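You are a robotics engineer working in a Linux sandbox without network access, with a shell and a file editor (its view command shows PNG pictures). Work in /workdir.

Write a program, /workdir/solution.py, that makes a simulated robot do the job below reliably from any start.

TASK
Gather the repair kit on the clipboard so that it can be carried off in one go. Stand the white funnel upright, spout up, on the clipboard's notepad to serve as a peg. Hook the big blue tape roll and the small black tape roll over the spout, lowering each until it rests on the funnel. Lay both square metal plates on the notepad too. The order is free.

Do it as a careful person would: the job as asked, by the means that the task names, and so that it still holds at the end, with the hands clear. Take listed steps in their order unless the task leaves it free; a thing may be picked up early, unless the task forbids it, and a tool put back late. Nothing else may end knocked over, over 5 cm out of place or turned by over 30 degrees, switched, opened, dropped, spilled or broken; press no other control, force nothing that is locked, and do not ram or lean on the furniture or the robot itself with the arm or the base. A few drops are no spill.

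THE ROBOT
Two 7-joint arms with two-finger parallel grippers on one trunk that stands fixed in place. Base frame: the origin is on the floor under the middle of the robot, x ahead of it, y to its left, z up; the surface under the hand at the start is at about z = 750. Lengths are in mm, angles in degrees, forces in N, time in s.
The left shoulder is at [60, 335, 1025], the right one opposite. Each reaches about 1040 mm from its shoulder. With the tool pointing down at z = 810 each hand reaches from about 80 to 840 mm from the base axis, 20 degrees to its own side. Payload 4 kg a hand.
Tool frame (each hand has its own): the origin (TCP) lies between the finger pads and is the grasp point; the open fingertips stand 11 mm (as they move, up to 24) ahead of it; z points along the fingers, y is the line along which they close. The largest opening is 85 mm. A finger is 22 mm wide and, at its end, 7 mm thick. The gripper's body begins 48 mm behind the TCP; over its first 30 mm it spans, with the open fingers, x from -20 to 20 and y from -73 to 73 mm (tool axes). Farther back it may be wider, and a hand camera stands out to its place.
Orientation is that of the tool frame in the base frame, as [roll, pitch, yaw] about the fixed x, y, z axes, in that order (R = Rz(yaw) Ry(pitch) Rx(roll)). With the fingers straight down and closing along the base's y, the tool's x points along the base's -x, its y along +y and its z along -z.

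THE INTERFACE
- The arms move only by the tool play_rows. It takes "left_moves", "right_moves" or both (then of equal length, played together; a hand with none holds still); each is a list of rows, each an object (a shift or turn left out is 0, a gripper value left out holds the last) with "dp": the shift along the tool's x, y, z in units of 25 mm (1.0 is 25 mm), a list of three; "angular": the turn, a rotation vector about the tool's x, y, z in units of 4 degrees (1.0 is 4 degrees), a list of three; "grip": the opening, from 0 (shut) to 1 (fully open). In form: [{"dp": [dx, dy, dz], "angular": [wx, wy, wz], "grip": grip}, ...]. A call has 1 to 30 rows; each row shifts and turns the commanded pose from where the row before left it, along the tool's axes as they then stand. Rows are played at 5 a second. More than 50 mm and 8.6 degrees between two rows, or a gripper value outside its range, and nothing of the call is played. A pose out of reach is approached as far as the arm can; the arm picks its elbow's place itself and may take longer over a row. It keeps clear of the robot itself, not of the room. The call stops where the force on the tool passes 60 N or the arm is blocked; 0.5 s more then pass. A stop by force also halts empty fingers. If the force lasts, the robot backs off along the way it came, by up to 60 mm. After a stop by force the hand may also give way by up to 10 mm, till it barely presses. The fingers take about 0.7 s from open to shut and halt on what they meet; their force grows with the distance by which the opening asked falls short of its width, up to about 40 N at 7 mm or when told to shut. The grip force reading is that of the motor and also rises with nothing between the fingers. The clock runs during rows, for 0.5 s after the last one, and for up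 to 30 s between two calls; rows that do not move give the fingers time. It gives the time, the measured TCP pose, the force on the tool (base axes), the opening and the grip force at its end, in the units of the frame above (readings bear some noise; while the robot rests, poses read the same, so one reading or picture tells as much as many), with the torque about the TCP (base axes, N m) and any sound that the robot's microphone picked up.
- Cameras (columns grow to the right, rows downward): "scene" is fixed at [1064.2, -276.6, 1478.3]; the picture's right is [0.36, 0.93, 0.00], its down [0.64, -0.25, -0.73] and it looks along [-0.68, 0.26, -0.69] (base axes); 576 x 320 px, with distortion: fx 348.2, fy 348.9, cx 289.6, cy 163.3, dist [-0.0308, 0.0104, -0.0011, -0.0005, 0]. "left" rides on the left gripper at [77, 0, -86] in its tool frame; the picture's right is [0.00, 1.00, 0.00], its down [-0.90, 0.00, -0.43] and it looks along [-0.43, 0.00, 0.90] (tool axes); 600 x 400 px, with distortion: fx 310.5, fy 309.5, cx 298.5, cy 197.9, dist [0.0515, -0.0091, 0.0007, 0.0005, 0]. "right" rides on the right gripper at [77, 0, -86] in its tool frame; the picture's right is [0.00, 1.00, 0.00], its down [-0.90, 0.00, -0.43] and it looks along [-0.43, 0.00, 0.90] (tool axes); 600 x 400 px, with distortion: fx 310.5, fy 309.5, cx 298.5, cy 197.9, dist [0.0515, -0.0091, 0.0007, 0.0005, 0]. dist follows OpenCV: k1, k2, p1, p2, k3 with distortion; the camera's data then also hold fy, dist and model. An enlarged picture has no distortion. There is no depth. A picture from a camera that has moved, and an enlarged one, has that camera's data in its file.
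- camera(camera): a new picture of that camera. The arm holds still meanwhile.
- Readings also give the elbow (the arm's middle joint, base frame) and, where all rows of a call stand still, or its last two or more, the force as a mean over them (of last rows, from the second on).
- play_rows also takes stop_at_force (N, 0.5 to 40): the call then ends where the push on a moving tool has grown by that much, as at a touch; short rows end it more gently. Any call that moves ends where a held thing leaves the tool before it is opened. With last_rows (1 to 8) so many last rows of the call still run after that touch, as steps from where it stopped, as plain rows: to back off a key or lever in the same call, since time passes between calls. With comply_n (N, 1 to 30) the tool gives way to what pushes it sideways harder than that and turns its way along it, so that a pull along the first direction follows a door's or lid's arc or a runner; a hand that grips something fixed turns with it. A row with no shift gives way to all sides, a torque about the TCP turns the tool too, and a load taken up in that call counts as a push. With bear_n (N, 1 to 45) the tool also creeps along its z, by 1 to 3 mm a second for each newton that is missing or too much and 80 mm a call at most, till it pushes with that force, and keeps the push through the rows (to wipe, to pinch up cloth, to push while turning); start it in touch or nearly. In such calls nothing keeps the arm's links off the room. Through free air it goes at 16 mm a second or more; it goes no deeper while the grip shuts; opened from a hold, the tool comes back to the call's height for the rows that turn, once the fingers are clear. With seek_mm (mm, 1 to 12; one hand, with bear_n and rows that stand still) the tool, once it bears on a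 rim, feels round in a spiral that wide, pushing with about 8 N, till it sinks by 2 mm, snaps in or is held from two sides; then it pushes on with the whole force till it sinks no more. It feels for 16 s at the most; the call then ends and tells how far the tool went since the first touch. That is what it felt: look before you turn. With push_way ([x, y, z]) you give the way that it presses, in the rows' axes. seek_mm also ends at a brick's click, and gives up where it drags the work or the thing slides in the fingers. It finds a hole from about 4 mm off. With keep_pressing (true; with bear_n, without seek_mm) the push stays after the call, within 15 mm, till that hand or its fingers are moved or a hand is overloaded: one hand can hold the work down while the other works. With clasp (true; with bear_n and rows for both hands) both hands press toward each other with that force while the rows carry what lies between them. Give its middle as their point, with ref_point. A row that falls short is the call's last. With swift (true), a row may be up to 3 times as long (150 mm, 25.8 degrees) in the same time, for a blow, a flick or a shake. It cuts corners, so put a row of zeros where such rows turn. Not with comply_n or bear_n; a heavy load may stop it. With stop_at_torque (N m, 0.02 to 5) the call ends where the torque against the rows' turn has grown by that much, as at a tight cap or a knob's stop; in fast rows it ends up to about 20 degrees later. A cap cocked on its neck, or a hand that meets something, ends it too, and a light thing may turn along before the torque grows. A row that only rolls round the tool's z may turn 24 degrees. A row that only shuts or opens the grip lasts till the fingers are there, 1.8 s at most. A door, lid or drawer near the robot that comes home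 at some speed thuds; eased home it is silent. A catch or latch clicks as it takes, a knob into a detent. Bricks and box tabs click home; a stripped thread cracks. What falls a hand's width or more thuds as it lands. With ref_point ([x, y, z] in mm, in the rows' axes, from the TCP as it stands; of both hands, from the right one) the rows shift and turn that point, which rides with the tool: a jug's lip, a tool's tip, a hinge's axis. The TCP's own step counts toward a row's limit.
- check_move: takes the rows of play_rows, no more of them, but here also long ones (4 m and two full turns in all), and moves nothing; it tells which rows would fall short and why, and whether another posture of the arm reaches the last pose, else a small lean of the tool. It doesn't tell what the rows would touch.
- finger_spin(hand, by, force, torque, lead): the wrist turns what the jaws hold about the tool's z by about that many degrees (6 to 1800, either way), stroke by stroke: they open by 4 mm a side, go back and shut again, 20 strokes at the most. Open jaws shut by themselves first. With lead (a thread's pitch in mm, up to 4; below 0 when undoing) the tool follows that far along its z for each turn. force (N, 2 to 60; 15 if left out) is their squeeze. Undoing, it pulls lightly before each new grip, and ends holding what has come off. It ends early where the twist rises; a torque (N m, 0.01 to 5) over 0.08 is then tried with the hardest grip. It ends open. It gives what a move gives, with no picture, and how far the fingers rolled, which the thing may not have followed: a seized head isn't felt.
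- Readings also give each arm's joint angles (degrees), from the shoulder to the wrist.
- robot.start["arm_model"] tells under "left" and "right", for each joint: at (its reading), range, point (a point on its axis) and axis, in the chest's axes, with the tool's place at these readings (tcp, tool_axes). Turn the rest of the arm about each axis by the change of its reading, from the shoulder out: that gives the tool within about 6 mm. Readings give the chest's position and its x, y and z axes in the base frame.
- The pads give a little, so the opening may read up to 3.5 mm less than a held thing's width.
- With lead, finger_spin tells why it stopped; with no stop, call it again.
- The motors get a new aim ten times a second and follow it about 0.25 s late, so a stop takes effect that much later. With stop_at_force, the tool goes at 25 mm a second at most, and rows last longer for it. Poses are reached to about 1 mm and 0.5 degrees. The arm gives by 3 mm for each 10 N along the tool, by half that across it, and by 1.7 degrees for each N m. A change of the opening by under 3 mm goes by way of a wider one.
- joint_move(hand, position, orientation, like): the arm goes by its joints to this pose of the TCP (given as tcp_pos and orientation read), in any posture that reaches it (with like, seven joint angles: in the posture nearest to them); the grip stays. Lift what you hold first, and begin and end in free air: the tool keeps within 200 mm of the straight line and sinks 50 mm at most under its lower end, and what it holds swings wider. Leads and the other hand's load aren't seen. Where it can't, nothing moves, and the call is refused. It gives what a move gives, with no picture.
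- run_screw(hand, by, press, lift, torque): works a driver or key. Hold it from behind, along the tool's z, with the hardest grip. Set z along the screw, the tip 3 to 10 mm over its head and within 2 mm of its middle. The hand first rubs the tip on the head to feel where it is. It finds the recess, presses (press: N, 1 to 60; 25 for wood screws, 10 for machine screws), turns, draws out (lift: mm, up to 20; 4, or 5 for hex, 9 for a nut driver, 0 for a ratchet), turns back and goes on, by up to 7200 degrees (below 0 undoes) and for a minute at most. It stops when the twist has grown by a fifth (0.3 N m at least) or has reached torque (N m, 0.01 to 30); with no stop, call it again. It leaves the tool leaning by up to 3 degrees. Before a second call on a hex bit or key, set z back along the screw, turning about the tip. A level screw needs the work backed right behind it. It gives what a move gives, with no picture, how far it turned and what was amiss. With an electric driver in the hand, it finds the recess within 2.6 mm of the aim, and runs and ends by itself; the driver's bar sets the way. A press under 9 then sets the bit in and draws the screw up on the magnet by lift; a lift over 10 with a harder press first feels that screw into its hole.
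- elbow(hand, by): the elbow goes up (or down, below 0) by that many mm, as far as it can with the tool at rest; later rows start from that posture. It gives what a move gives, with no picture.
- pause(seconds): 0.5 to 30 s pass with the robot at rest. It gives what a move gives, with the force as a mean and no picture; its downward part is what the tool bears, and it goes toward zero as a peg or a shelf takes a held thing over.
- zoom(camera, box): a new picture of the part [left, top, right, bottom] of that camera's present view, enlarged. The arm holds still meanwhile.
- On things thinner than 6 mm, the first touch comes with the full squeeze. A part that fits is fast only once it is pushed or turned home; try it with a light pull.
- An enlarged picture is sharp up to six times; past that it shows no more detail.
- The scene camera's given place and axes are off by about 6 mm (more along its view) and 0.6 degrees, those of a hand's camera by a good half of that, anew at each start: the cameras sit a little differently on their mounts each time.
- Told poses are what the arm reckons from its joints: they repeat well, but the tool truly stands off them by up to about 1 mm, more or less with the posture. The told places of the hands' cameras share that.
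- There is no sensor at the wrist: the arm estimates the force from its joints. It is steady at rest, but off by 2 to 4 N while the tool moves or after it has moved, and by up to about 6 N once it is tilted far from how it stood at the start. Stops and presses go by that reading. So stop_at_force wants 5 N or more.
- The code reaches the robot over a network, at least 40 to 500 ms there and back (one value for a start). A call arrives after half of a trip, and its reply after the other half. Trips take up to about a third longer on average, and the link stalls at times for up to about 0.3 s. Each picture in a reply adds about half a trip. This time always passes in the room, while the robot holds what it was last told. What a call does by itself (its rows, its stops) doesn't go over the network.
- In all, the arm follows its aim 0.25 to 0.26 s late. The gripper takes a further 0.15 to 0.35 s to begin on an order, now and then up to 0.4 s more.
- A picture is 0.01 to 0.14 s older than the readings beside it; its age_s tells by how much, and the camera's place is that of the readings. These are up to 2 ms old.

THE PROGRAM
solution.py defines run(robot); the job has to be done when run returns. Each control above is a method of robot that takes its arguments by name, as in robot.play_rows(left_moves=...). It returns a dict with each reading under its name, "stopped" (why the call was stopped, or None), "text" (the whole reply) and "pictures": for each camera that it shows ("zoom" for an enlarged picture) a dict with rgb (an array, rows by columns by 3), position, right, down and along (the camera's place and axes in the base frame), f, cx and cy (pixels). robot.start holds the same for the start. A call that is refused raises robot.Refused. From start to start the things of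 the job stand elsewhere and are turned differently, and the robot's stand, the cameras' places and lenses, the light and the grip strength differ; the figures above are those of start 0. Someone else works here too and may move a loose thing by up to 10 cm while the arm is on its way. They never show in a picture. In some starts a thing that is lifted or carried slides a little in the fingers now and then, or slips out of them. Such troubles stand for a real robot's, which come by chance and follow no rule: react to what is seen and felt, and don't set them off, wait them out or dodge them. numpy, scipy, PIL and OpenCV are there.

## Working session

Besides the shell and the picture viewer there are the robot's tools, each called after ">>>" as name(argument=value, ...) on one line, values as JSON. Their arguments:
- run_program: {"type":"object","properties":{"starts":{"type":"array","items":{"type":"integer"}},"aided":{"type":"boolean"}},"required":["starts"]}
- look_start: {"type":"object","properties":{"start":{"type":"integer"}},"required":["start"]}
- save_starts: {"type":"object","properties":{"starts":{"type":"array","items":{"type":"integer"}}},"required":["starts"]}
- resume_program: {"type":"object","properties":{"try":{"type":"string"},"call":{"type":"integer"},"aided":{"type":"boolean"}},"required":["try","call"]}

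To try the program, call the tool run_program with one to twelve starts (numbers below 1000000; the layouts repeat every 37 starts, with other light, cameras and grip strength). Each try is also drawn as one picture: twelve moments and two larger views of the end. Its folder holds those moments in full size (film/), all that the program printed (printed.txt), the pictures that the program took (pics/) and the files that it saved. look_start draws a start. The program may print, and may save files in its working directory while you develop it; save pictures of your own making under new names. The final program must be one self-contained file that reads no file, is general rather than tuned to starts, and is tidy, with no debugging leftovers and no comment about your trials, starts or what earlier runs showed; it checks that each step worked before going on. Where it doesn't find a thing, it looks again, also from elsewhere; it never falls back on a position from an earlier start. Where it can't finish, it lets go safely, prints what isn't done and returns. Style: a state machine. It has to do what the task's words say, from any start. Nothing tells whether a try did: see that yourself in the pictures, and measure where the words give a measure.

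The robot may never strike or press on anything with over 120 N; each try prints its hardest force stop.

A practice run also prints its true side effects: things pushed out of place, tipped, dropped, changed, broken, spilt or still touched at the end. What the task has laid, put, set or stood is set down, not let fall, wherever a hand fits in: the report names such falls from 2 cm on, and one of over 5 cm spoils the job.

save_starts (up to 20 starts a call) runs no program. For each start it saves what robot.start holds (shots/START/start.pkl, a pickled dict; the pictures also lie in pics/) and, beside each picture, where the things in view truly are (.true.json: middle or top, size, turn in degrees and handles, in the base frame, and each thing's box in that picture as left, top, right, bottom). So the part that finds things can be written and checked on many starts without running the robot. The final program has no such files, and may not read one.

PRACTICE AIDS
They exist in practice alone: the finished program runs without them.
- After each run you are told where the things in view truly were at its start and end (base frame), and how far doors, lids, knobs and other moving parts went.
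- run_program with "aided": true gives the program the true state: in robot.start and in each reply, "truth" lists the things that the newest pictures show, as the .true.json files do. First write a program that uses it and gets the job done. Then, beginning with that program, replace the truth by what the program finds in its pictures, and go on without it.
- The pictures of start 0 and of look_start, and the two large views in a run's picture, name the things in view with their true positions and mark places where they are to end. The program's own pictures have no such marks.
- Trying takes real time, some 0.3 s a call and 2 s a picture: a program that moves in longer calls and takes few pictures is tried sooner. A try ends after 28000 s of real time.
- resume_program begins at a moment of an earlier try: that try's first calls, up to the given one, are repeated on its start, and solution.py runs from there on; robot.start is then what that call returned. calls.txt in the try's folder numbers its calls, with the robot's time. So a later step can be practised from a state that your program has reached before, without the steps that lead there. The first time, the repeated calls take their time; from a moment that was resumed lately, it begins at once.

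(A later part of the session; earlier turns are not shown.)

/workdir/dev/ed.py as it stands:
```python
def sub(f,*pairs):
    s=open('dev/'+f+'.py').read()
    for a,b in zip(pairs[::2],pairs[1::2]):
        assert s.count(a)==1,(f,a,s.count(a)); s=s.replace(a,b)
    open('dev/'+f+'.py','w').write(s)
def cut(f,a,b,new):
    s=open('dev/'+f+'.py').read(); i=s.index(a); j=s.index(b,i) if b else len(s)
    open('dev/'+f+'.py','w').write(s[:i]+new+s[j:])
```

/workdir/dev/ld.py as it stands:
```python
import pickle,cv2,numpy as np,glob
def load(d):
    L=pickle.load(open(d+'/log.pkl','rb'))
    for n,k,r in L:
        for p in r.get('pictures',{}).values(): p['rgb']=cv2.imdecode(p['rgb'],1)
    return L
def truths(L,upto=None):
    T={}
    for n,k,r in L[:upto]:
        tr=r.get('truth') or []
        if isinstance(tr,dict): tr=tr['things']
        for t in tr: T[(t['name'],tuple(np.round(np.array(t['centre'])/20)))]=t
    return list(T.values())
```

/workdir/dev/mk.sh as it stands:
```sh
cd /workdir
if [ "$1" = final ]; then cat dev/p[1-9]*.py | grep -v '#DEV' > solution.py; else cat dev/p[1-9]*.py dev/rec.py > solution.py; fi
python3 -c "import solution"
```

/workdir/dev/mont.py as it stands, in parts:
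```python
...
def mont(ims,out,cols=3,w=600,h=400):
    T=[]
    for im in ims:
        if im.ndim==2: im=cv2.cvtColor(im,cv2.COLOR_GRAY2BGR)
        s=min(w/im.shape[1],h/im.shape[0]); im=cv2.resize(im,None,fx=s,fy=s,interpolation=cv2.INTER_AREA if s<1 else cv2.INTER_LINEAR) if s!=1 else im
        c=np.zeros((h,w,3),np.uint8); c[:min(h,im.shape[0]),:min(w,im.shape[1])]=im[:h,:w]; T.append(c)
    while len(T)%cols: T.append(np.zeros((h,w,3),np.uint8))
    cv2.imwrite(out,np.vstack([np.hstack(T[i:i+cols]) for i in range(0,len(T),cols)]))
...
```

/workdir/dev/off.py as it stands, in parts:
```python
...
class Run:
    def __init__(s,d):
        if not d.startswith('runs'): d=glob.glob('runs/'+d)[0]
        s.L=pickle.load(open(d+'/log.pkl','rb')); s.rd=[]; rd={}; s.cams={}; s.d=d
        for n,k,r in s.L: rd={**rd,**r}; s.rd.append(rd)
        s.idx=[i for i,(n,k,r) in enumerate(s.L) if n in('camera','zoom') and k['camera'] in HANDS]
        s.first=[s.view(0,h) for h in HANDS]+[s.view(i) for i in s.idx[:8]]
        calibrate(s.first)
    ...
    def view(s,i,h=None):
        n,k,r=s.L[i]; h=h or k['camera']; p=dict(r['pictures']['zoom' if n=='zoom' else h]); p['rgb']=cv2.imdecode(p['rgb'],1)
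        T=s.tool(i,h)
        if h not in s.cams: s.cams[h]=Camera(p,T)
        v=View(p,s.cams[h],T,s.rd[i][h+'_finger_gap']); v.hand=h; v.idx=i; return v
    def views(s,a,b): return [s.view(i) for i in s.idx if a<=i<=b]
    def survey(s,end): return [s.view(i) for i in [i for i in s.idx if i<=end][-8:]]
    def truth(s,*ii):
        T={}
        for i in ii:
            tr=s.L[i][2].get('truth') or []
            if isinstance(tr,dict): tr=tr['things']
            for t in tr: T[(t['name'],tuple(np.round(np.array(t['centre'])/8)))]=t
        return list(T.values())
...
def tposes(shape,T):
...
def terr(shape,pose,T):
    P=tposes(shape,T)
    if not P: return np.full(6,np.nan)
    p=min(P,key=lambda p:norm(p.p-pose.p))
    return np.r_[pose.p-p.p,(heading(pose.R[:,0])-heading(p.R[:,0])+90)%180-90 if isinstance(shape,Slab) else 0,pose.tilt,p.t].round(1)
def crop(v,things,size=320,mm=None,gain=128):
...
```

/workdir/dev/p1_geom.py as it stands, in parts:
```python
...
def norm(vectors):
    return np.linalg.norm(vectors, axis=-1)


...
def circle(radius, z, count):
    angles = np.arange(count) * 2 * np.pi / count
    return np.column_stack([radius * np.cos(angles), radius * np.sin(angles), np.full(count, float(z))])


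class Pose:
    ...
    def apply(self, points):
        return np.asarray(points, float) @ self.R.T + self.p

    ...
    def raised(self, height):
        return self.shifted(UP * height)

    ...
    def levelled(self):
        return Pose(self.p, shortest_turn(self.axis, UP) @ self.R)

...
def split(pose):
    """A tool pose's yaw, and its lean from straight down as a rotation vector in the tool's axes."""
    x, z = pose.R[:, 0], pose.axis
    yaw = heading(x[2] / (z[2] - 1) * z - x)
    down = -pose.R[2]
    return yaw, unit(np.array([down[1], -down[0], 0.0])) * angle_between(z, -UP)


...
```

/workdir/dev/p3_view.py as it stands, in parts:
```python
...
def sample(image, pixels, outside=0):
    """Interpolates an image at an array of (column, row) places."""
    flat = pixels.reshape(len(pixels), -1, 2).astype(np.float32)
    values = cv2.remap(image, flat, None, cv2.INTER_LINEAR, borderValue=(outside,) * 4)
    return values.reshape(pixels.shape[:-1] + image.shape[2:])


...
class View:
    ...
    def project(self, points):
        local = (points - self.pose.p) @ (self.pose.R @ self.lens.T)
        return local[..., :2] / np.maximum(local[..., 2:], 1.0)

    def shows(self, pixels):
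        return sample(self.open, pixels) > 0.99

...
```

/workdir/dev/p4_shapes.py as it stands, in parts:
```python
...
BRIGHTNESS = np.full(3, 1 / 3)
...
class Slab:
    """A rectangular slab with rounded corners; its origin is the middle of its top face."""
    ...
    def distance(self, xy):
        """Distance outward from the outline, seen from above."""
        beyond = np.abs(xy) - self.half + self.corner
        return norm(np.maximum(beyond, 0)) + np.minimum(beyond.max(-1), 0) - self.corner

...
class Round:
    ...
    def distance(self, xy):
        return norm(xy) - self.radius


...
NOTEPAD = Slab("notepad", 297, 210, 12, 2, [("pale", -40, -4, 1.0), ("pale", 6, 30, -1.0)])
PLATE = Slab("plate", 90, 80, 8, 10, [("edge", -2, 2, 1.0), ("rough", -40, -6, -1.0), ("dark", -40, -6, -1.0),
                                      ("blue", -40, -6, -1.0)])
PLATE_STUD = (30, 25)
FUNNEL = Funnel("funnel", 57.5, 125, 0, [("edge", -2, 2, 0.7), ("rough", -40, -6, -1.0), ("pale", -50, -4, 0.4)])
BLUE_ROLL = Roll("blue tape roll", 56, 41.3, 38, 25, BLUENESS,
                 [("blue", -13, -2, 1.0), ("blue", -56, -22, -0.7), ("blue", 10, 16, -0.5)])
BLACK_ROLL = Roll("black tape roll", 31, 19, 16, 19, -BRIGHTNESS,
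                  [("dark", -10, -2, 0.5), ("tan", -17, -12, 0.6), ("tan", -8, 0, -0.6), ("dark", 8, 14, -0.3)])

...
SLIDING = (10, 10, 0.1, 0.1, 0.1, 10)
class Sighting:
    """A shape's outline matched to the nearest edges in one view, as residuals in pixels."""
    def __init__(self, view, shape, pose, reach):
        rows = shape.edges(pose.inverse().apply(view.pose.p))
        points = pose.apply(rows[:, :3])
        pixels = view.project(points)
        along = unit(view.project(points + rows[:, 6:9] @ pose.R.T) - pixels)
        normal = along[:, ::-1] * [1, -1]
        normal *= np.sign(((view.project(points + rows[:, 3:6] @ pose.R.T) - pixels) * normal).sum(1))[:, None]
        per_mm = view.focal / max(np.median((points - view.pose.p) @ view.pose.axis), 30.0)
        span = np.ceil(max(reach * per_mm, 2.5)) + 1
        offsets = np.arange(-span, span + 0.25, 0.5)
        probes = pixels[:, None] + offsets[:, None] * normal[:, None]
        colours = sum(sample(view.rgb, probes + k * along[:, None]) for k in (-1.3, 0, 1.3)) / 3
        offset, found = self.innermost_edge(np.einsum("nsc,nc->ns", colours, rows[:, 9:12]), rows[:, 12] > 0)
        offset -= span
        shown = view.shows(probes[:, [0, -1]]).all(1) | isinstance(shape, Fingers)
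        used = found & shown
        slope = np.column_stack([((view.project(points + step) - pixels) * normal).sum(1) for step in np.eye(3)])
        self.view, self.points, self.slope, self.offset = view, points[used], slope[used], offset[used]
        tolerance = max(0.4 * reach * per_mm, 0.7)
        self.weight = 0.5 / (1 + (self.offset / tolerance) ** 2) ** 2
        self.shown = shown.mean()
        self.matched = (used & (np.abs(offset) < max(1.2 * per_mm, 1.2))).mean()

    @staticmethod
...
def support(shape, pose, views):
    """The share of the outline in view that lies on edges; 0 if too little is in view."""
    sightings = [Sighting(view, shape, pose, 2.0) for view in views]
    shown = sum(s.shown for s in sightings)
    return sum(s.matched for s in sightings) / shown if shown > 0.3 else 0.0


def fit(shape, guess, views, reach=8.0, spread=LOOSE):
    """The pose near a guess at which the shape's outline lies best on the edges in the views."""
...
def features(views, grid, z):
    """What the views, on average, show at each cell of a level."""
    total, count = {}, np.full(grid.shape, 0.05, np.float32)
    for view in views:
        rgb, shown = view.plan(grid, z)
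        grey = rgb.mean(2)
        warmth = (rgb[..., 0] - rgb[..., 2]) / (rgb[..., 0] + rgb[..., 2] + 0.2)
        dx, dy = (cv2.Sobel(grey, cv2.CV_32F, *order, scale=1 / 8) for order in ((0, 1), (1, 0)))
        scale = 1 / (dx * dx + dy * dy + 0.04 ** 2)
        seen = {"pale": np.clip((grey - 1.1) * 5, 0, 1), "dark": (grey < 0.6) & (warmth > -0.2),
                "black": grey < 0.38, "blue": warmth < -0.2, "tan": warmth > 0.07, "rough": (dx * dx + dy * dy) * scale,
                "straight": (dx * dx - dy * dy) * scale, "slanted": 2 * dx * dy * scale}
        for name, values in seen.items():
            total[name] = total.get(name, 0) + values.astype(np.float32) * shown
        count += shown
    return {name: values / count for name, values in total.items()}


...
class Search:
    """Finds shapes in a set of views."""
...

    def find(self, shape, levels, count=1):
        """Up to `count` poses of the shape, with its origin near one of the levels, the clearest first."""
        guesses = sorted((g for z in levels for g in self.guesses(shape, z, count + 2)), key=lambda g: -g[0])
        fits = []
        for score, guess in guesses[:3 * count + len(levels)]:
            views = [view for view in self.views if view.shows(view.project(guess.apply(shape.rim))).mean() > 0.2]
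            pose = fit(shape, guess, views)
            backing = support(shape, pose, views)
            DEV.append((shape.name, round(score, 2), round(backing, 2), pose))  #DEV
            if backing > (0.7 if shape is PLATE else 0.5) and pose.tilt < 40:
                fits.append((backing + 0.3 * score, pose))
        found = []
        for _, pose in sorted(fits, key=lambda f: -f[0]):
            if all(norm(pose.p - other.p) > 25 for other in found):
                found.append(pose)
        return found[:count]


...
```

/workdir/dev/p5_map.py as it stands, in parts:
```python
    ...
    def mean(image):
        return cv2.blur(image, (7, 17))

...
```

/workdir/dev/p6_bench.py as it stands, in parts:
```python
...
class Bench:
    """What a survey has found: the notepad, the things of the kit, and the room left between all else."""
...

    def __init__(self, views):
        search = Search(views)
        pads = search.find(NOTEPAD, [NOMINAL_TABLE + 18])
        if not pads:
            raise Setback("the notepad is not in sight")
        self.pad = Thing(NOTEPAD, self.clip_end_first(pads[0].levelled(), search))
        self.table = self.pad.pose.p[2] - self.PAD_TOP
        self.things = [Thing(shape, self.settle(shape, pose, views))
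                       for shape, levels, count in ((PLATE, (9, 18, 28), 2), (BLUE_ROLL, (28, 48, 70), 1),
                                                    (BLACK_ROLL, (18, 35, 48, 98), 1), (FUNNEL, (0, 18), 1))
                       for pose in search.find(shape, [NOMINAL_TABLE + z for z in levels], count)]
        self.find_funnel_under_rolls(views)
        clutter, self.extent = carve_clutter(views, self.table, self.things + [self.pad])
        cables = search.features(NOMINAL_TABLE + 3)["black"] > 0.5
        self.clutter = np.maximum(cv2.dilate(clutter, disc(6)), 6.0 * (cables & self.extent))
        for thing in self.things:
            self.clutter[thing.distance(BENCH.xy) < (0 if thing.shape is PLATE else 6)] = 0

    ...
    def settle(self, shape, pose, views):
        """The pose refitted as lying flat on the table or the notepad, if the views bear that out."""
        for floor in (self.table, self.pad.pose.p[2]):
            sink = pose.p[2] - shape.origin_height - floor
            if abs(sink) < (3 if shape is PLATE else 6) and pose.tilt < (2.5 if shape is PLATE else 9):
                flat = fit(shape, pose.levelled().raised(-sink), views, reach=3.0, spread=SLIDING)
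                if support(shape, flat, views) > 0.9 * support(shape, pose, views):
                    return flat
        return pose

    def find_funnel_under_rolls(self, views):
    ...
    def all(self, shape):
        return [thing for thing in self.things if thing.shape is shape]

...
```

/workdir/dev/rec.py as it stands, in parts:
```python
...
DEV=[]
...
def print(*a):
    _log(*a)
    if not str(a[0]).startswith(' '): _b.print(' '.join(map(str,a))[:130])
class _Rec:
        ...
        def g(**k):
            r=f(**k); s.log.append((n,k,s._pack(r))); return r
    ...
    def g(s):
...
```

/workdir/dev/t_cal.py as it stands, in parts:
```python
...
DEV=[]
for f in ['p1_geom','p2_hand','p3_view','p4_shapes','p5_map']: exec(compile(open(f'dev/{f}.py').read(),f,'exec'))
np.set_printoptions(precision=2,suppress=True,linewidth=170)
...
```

View /tmp/m.png

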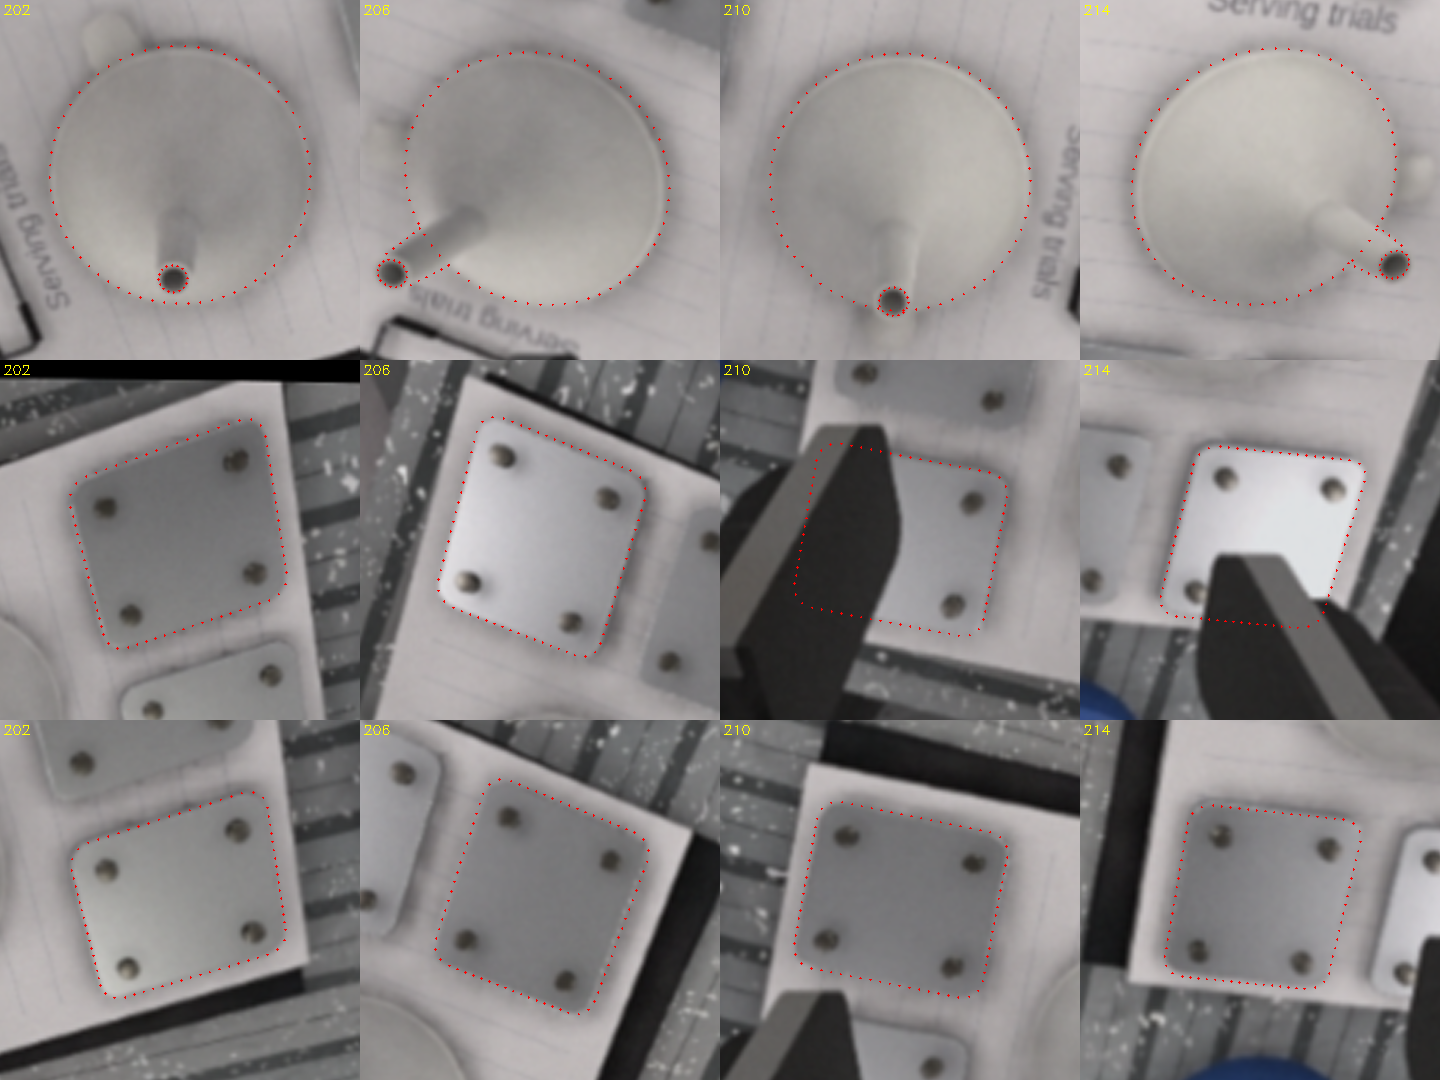

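```bash
cd /workdir; cat > /tmp/a.py <<'EOF'
import sys; sys.path.insert(0,'dev')
from off import *
R=Run('006_start0'); ims=[]
for v in R.views(377,387)+R.views(406,411)+R.survey(405)[1::2][:3]:
    T=R.truth(v.idx); sh=BLACK_ROLL
    for p in tposes(sh,T):
        print(v.idx,p.p,support(sh,p,[v])); ims.append(crop(v,[(sh,p)],360,gain=230))
for v,sh in [(R.view(175),FUNNEL),(R.view(177),FUNNEL),(R.view(368),BLUE_ROLL),(R.view(376),BLUE_ROLL)]:
    for p in tposes(sh,R.truth(v.idx)): ims.append(crop(v,[(sh,p)],360))
mont(ims,'/tmp/m.png',4,360,360)
EOF
python3 /tmp/a.py
```

```text
378 [656.  162.  768.5] 0.6458333333333334
380 [656.  162.  768.5] 0.625
386 [657.  162.  788.5] 0.5555555555555556
408 [586.   19.  768.5] 0.5416666666666666
410 [586.   19.  768.5] 0.6041666666666666
393 [586.   19.  768.5] 0.7804878048780488
397 [586.   19.  768.5] 0.0
401 [586.   19.  768.5] 0.6979166666666666
```

View /tmp/m.png

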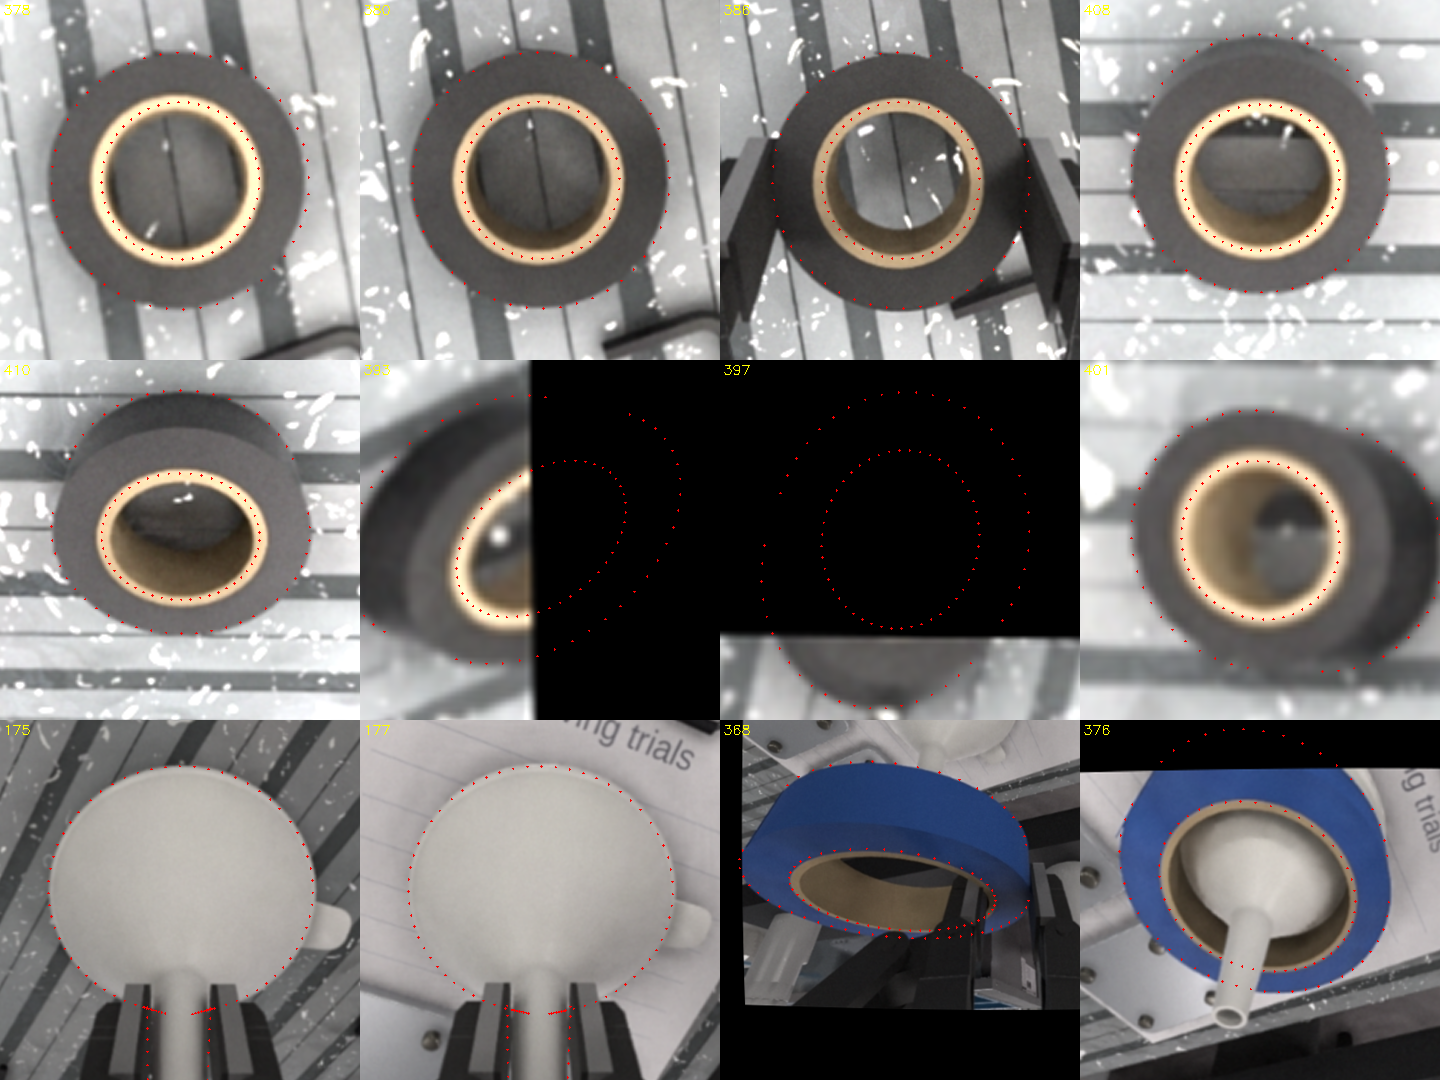

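```bash
cd /workdir; cat > /tmp/a.py <<'EOF'
import sys; sys.path.insert(0,'dev')
from off import *
R=Run('006_start0')
for sh,ii in ((BLACK_ROLL,(378,380,408,410)),(BLUE_ROLL,(236,238,186,188))):
  for i in ii:
    if i not in R.idx: continue
    v=R.view(i); p=tposes(sh,R.truth(i))[0]; p.p[2]=750+sh.height
    if sh is BLACK_ROLL: sh.core=20.6
    p=fit(sh,p,[v],reach=3,spread=SLIDING)
    rs=np.arange(10,62,.1); prof=np.array([np.median(sample(v.rgb,v.project(p.apply(circle(r,0,90))))@sh.colour) for r in rs]); g=np.abs(np.gradient(ndimage.gaussian_filter1d(prof,3)))
    print(i,support(sh,p,[v]),terr(sh,p,R.truth(i)),[round(rs[k],1) for k in range(1,len(rs)-1) if g[k]>g[k-1] and g[k]>=g[k+1] and g[k]>.15*g.max()])
EOF
python3 /tmp/a.py
```

```text
378 0.9166666666666666 [-1.   0.2  0.5  0.   0.   0. ] [np.float64(17.1), np.float64(20.5), np.float64(31.0), np.float64(57.3), np.float64(60.3)]
380 0.9375 [-0.5  0.4  0.5  0.   0.   0. ] [np.float64(17.3), np.float64(20.5), np.float64(31.0), np.float64(58.3), np.float64(59.2)]
408 0.90625 [-0.4 -0.   0.5  0.   0.   0. ] [np.float64(17.2), np.float64(20.5), np.float64(31.2)]
410 0.9375 [-0.3 -0.4  0.5  0.   0.   0. ] [np.float64(17.2), np.float64(20.4), np.float64(31.5)]
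236 1.0 [-1.5 -0.9  0.5  0.   0.   0. ] [np.float64(33.6), np.float64(37.8), np.float64(40.9), np.float64(55.7)]
238 0.9382716049382716 [-1.7 -0.5  0.5  0.   0.   0. ] [np.float64(38.0), np.float64(40.3), np.float64(41.2), np.float64(55.6)]
186 1.0 [-0.8  0.1  0.5  0.   0.   0. ] [np.float64(37.6), np.float64(41.1), np.float64(55.8)]
188 1.0 [-0.8 -0.   0.6  0.   0.   0. ] [np.float64(37.8), np.float64(41.4), np.float64(56.1)]
```

```bash
cd /workdir; cat > /tmp/e.py <<'EOF'
import sys; sys.path.insert(0,'dev')
from ed import *
sub('p4_shapes','31, 19, 16, 19, -BRIGHTNESS','31, 20.5, 17.2, 19, -BRIGHTNESS','56, 41.3, 38','56, 41.1, 38',
'[("dark", -10, -2, 0.5), ("tan", -17, -12, 0.6), ("tan", -8, 0, -0.6)','[("dark", -8, -1, 0.5), ("tan", -15, -10, 0.6), ("tan", -7, 0, -0.6)',
'[("edge", -2, 2, 0.7), ("rough", -40, -6, -1.0), ("pale", -50, -4, 0.4)])','SMOOTH_FACE)',
'''PLATE = Slab("plate", 90, 80, 8, 10, [("edge", -2, 2, 1.0), ("rough", -40, -6, -1.0), ("dark", -40, -6, -1.0),
                                      ("blue", -40, -6, -1.0)])''','''SMOOTH_FACE = [("edge", -2, 2, 1.0), ("rough", -40, -6, -1.0), ("dark", -40, -6, -1.0), ("blue", -40, -6, -1.0)]
PLATE = Slab("plate", 90, 80, 8, 10, SMOOTH_FACE)''',
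'''        scale = 1 / (dx * dx + dy * dy + 0.04 ** 2)
''','''        steepness = dx * dx + dy * dy
        scale = 1 / (steepness + 0.02 ** 2)
''','''"tan": warmth > 0.07, "rough": (dx * dx + dy * dy) * scale,''','''"tan": warmth > 0.07, "rough": steepness / (steepness + 0.04 ** 2),''',
'''        self.shown = shown.mean()
        self.matched = (used & (np.abs(offset) < max(1.2 * per_mm, 1.2))).mean()
''','''        self.shown, self.matched = shown, used & (np.abs(offset) < max(1.5 * per_mm, 1.5))
''',
'''    """The share of the outline in view that lies on edges; 0 if too little is in view."""
    sightings = [Sighting(view, shape, pose, 2.0) for view in views]
    shown = sum(s.shown for s in sightings)
    return sum(s.matched for s in sightings) / shown if shown > 0.3 else 0.0
''','''    """The share of the outline in view that lies on edges; each side of a slab has to bear its part."""
    sides = 4 if isinstance(shape, Slab) else 1
    matched, shown = np.zeros((2, sides))
    for view in views:
        sighting = Sighting(view, shape, pose, 2.0)
        matched += sighting.matched.reshape(sides, -1).mean(1)
        shown += sighting.shown.reshape(sides, -1).mean(1)
    return float(np.prod((matched + 0.03) / (shown + 0.06)) ** (1 / sides)) if shown.mean() > 0.3 else 0.0
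''')
cut('p4_shapes','    def find(self, shape, levels, count=1):','        found = []','''    def find(self, shape, levels, count=1, hints=()):
        """Up to `count` poses of the shape, near a hint or with its origin near one of the levels."""
        guesses = sorted((g for z in levels for g in self.guesses(shape, z, count + 2)), key=lambda g: -g[0])
        fits = []
        for score, guess in [(0.6, hint) for hint in hints] + guesses[:3 * count + len(levels)]:
            views = [view for view in self.views if view.shows(view.project(guess.apply(shape.rim))).mean() > 0.2]
            backing, pose = max(((support(shape, pose, views), pose)
                                 for pose in (fit(shape, guess, views, reach) for reach in (3.5, 9.0))),
                                key=lambda f: f[0])
            DEV.append((shape.name, round(score, 2), round(backing, 2), pose))  #DEV
            if backing > (0.6 if shape is PLATE else 0.5) and pose.tilt < 40:
                fits.append((backing + 0.3 * score, pose))
''')
sub('p6_bench','''    def __init__(self, views):
        search = Search(views)
''','''    def __init__(self, views, earlier=None):
        def hints(shape):
            return [thing.pose for thing in earlier.all(shape)] if earlier else []

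        search = Search(views)
''','''for z in levels], count)]''','''for z in levels], count, hints(shape))]''',
'''        for floor in (self.table, self.pad.pose.p[2]):
            sink = pose.p[2] - shape.origin_height - floor
            if abs(sink) < (3 if shape is PLATE else 6) and pose.tilt < (2.5 if shape is PLATE else 9):
                flat = fit(shape, pose.levelled().raised(-sink), views, reach=3.0, spread=SLIDING)
                if support(shape, flat, views) > 0.9 * support(shape, pose, views):
                    return flat
        return pose
''','''        floor = self.pad.pose.p[2] if self.pad.distance(pose.p) < 0 else self.table
        air = pose.p[2] - shape.origin_height - floor
        if air < (2.5 if shape is PLATE else 5) and pose.tilt < 6:
            flat = fit(shape, pose.levelled().raised(-air), views, reach=3.0, spread=SLIDING)
            if air < 0 or support(shape, flat, views) > 0.9 * support(shape, pose, views):
                return flat
        return pose
''')
EOF
python3 /tmp/e.py; sh dev/mk.sh
cat > dev/t6.py <<'EOF'
# all surveys of runs: detection without hints, errors against truth
import sys; sys.path.insert(0,'dev')
from off import *
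from multiprocessing import Pool
cv2.setNumThreads(1)
def one(a):
    d,e=a; R=Run(d); V=R.survey(e) if e>R.idx[7] else R.first; T=R.truth(*[v.idx for v in V]); S.DEV.clear(); t=time.process_time()
    try: B=Bench(V)
    except Setback as x: return f'{d} {e} {x}'
    o=f'{d[-12:]} {e} {time.process_time()-t:.0f}s'
    for sh,n in((NOTEPAD,1),(PLATE,2),(FUNNEL,1),(BLUE_ROLL,1),(BLACK_ROLL,1)):
        o+=' |'+sh.name[:3]; th=[B.pad] if sh is NOTEPAD else B.all(sh)
        for x in th:
            er=terr(sh,x.pose,T); o+=' %.2f'%support(sh,x.pose,V)
            if not(norm(er[:3])<3.5 and abs(er[4]-min(er[5],180-er[5]))<3.5): o+=str(er.round().astype(int).tolist())
        if len(th)<n: o+=' MISSING'+str([p.t for p in tposes(sh,T)])
        f=[b for nm,sc,b,p in S.DEV if nm==sh.name and not norm(terr(sh,p,T)[:3])<20]
        if f and max(f)>.4: o+=' (%.2f)'%max(f)
    return o
if __name__=='__main__':
    J=[]
    for d in sys.argv[1:]:
        if ':' in d: J.append((d.split(':')[0],int(d.split(':')[1]))); continue
        L=pickle.load(open(d+'/log.pkl','rb'))
        J+=[(d,i) for i,(n,k,r) in enumerate(L) if any(x[0]=='notepad' for x in r.get('dev',[]))]
    for o in Pool().imap(one,J): print(o)
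EOF
nproc; export OMP_NUM_THREADS=1; time python3 dev/t6.py runs/006_start0 runs/005*
```

```text
2
s/006_start0 16 9s |not 0.96 (0.54) |pla 0.96 0.99 |fun 0.78 |blu 0.99 |bla 0.96 (0.48)
s/006_start0 62 9s |not 0.93 (0.58) |pla 0.97 0.87 |fun 0.78 |blu 0.94 |bla 0.93
s/006_start0 88 9s |not 0.98 (0.53) |pla 0.97 0.87 |fun 0.79 |blu 0.99 |bla 0.96 (0.48)
s/006_start0 136 8s |not 0.99 (0.58) |pla 0.88 0.82 |fun 0.83 (0.43) |blu 0.96 |bla 0.93 (0.47)
s/006_start0 164 8s |not 0.93 (0.56) |pla 0.76 0.77 |fun 0.77 (0.47) |blu 0.88 |bla 0.91
s/006_start0 214 8s |not 0.93 (0.57) |pla 0.78 0.67 |fun 0.73 |blu 0.86 |bla 0.93 (0.47)
s/006_start0 232 8s |not 0.95 (0.61) |pla 0.84 0.77 |fun 0.70 |blu 0.82 |bla 0.84 (0.43)
s/006_start0 265 8s |not 0.83 (0.66) |pla 0.85 MISSING[0, 0] |fun 0.73 |blu 0.90[0, 4, -2, 0, 17, 18] |bla 0.82 (0.53)
s/006_start0 283 8s |not 0.83 (0.59) |pla 0.77 MISSING[0, 0] (0.48) |fun 0.71 |blu 0.82[0, 3, -2, 0, 16, 18] |bla 0.88
s/006_start0 301 8s |not 0.85 (0.56) |pla 0.82 MISSING[0, 0] |fun 0.68 |blu 0.90[0, 4, -1, 0, 17, 18] |bla 0.91 (0.45)
s/006_start0 319 8s |not 0.81 (0.66) |pla 0.80 MISSING[0, 0] |fun 0.70 |blu 0.82[0, 4, -2, 0, 16, 18] |bla 0.84
s/006_start0 337 8s |not 0.84 (0.58) |pla 0.75 MISSING[0, 0] (0.53) |fun 0.73 |blu 0.81[-1, 3, -2, 0, 16, 18] |bla 0.85 (0.46)
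s/006_start0 355 8s |not 0.82 (0.61) |pla 0.84 MISSING[0, 0] |fun 0.77 |blu 0.84[0, 4, -2, 0, 16, 18] |bla 0.86 (0.42)
s/006_start0 405 8s |not 0.94 (0.64) |pla 0.86 0.78 (0.42) |fun 0.49 |blu 0.98 |bla 0.81 (0.41)
real	1m10.326s
user	2m17.306s
sys	0m1.087s
```

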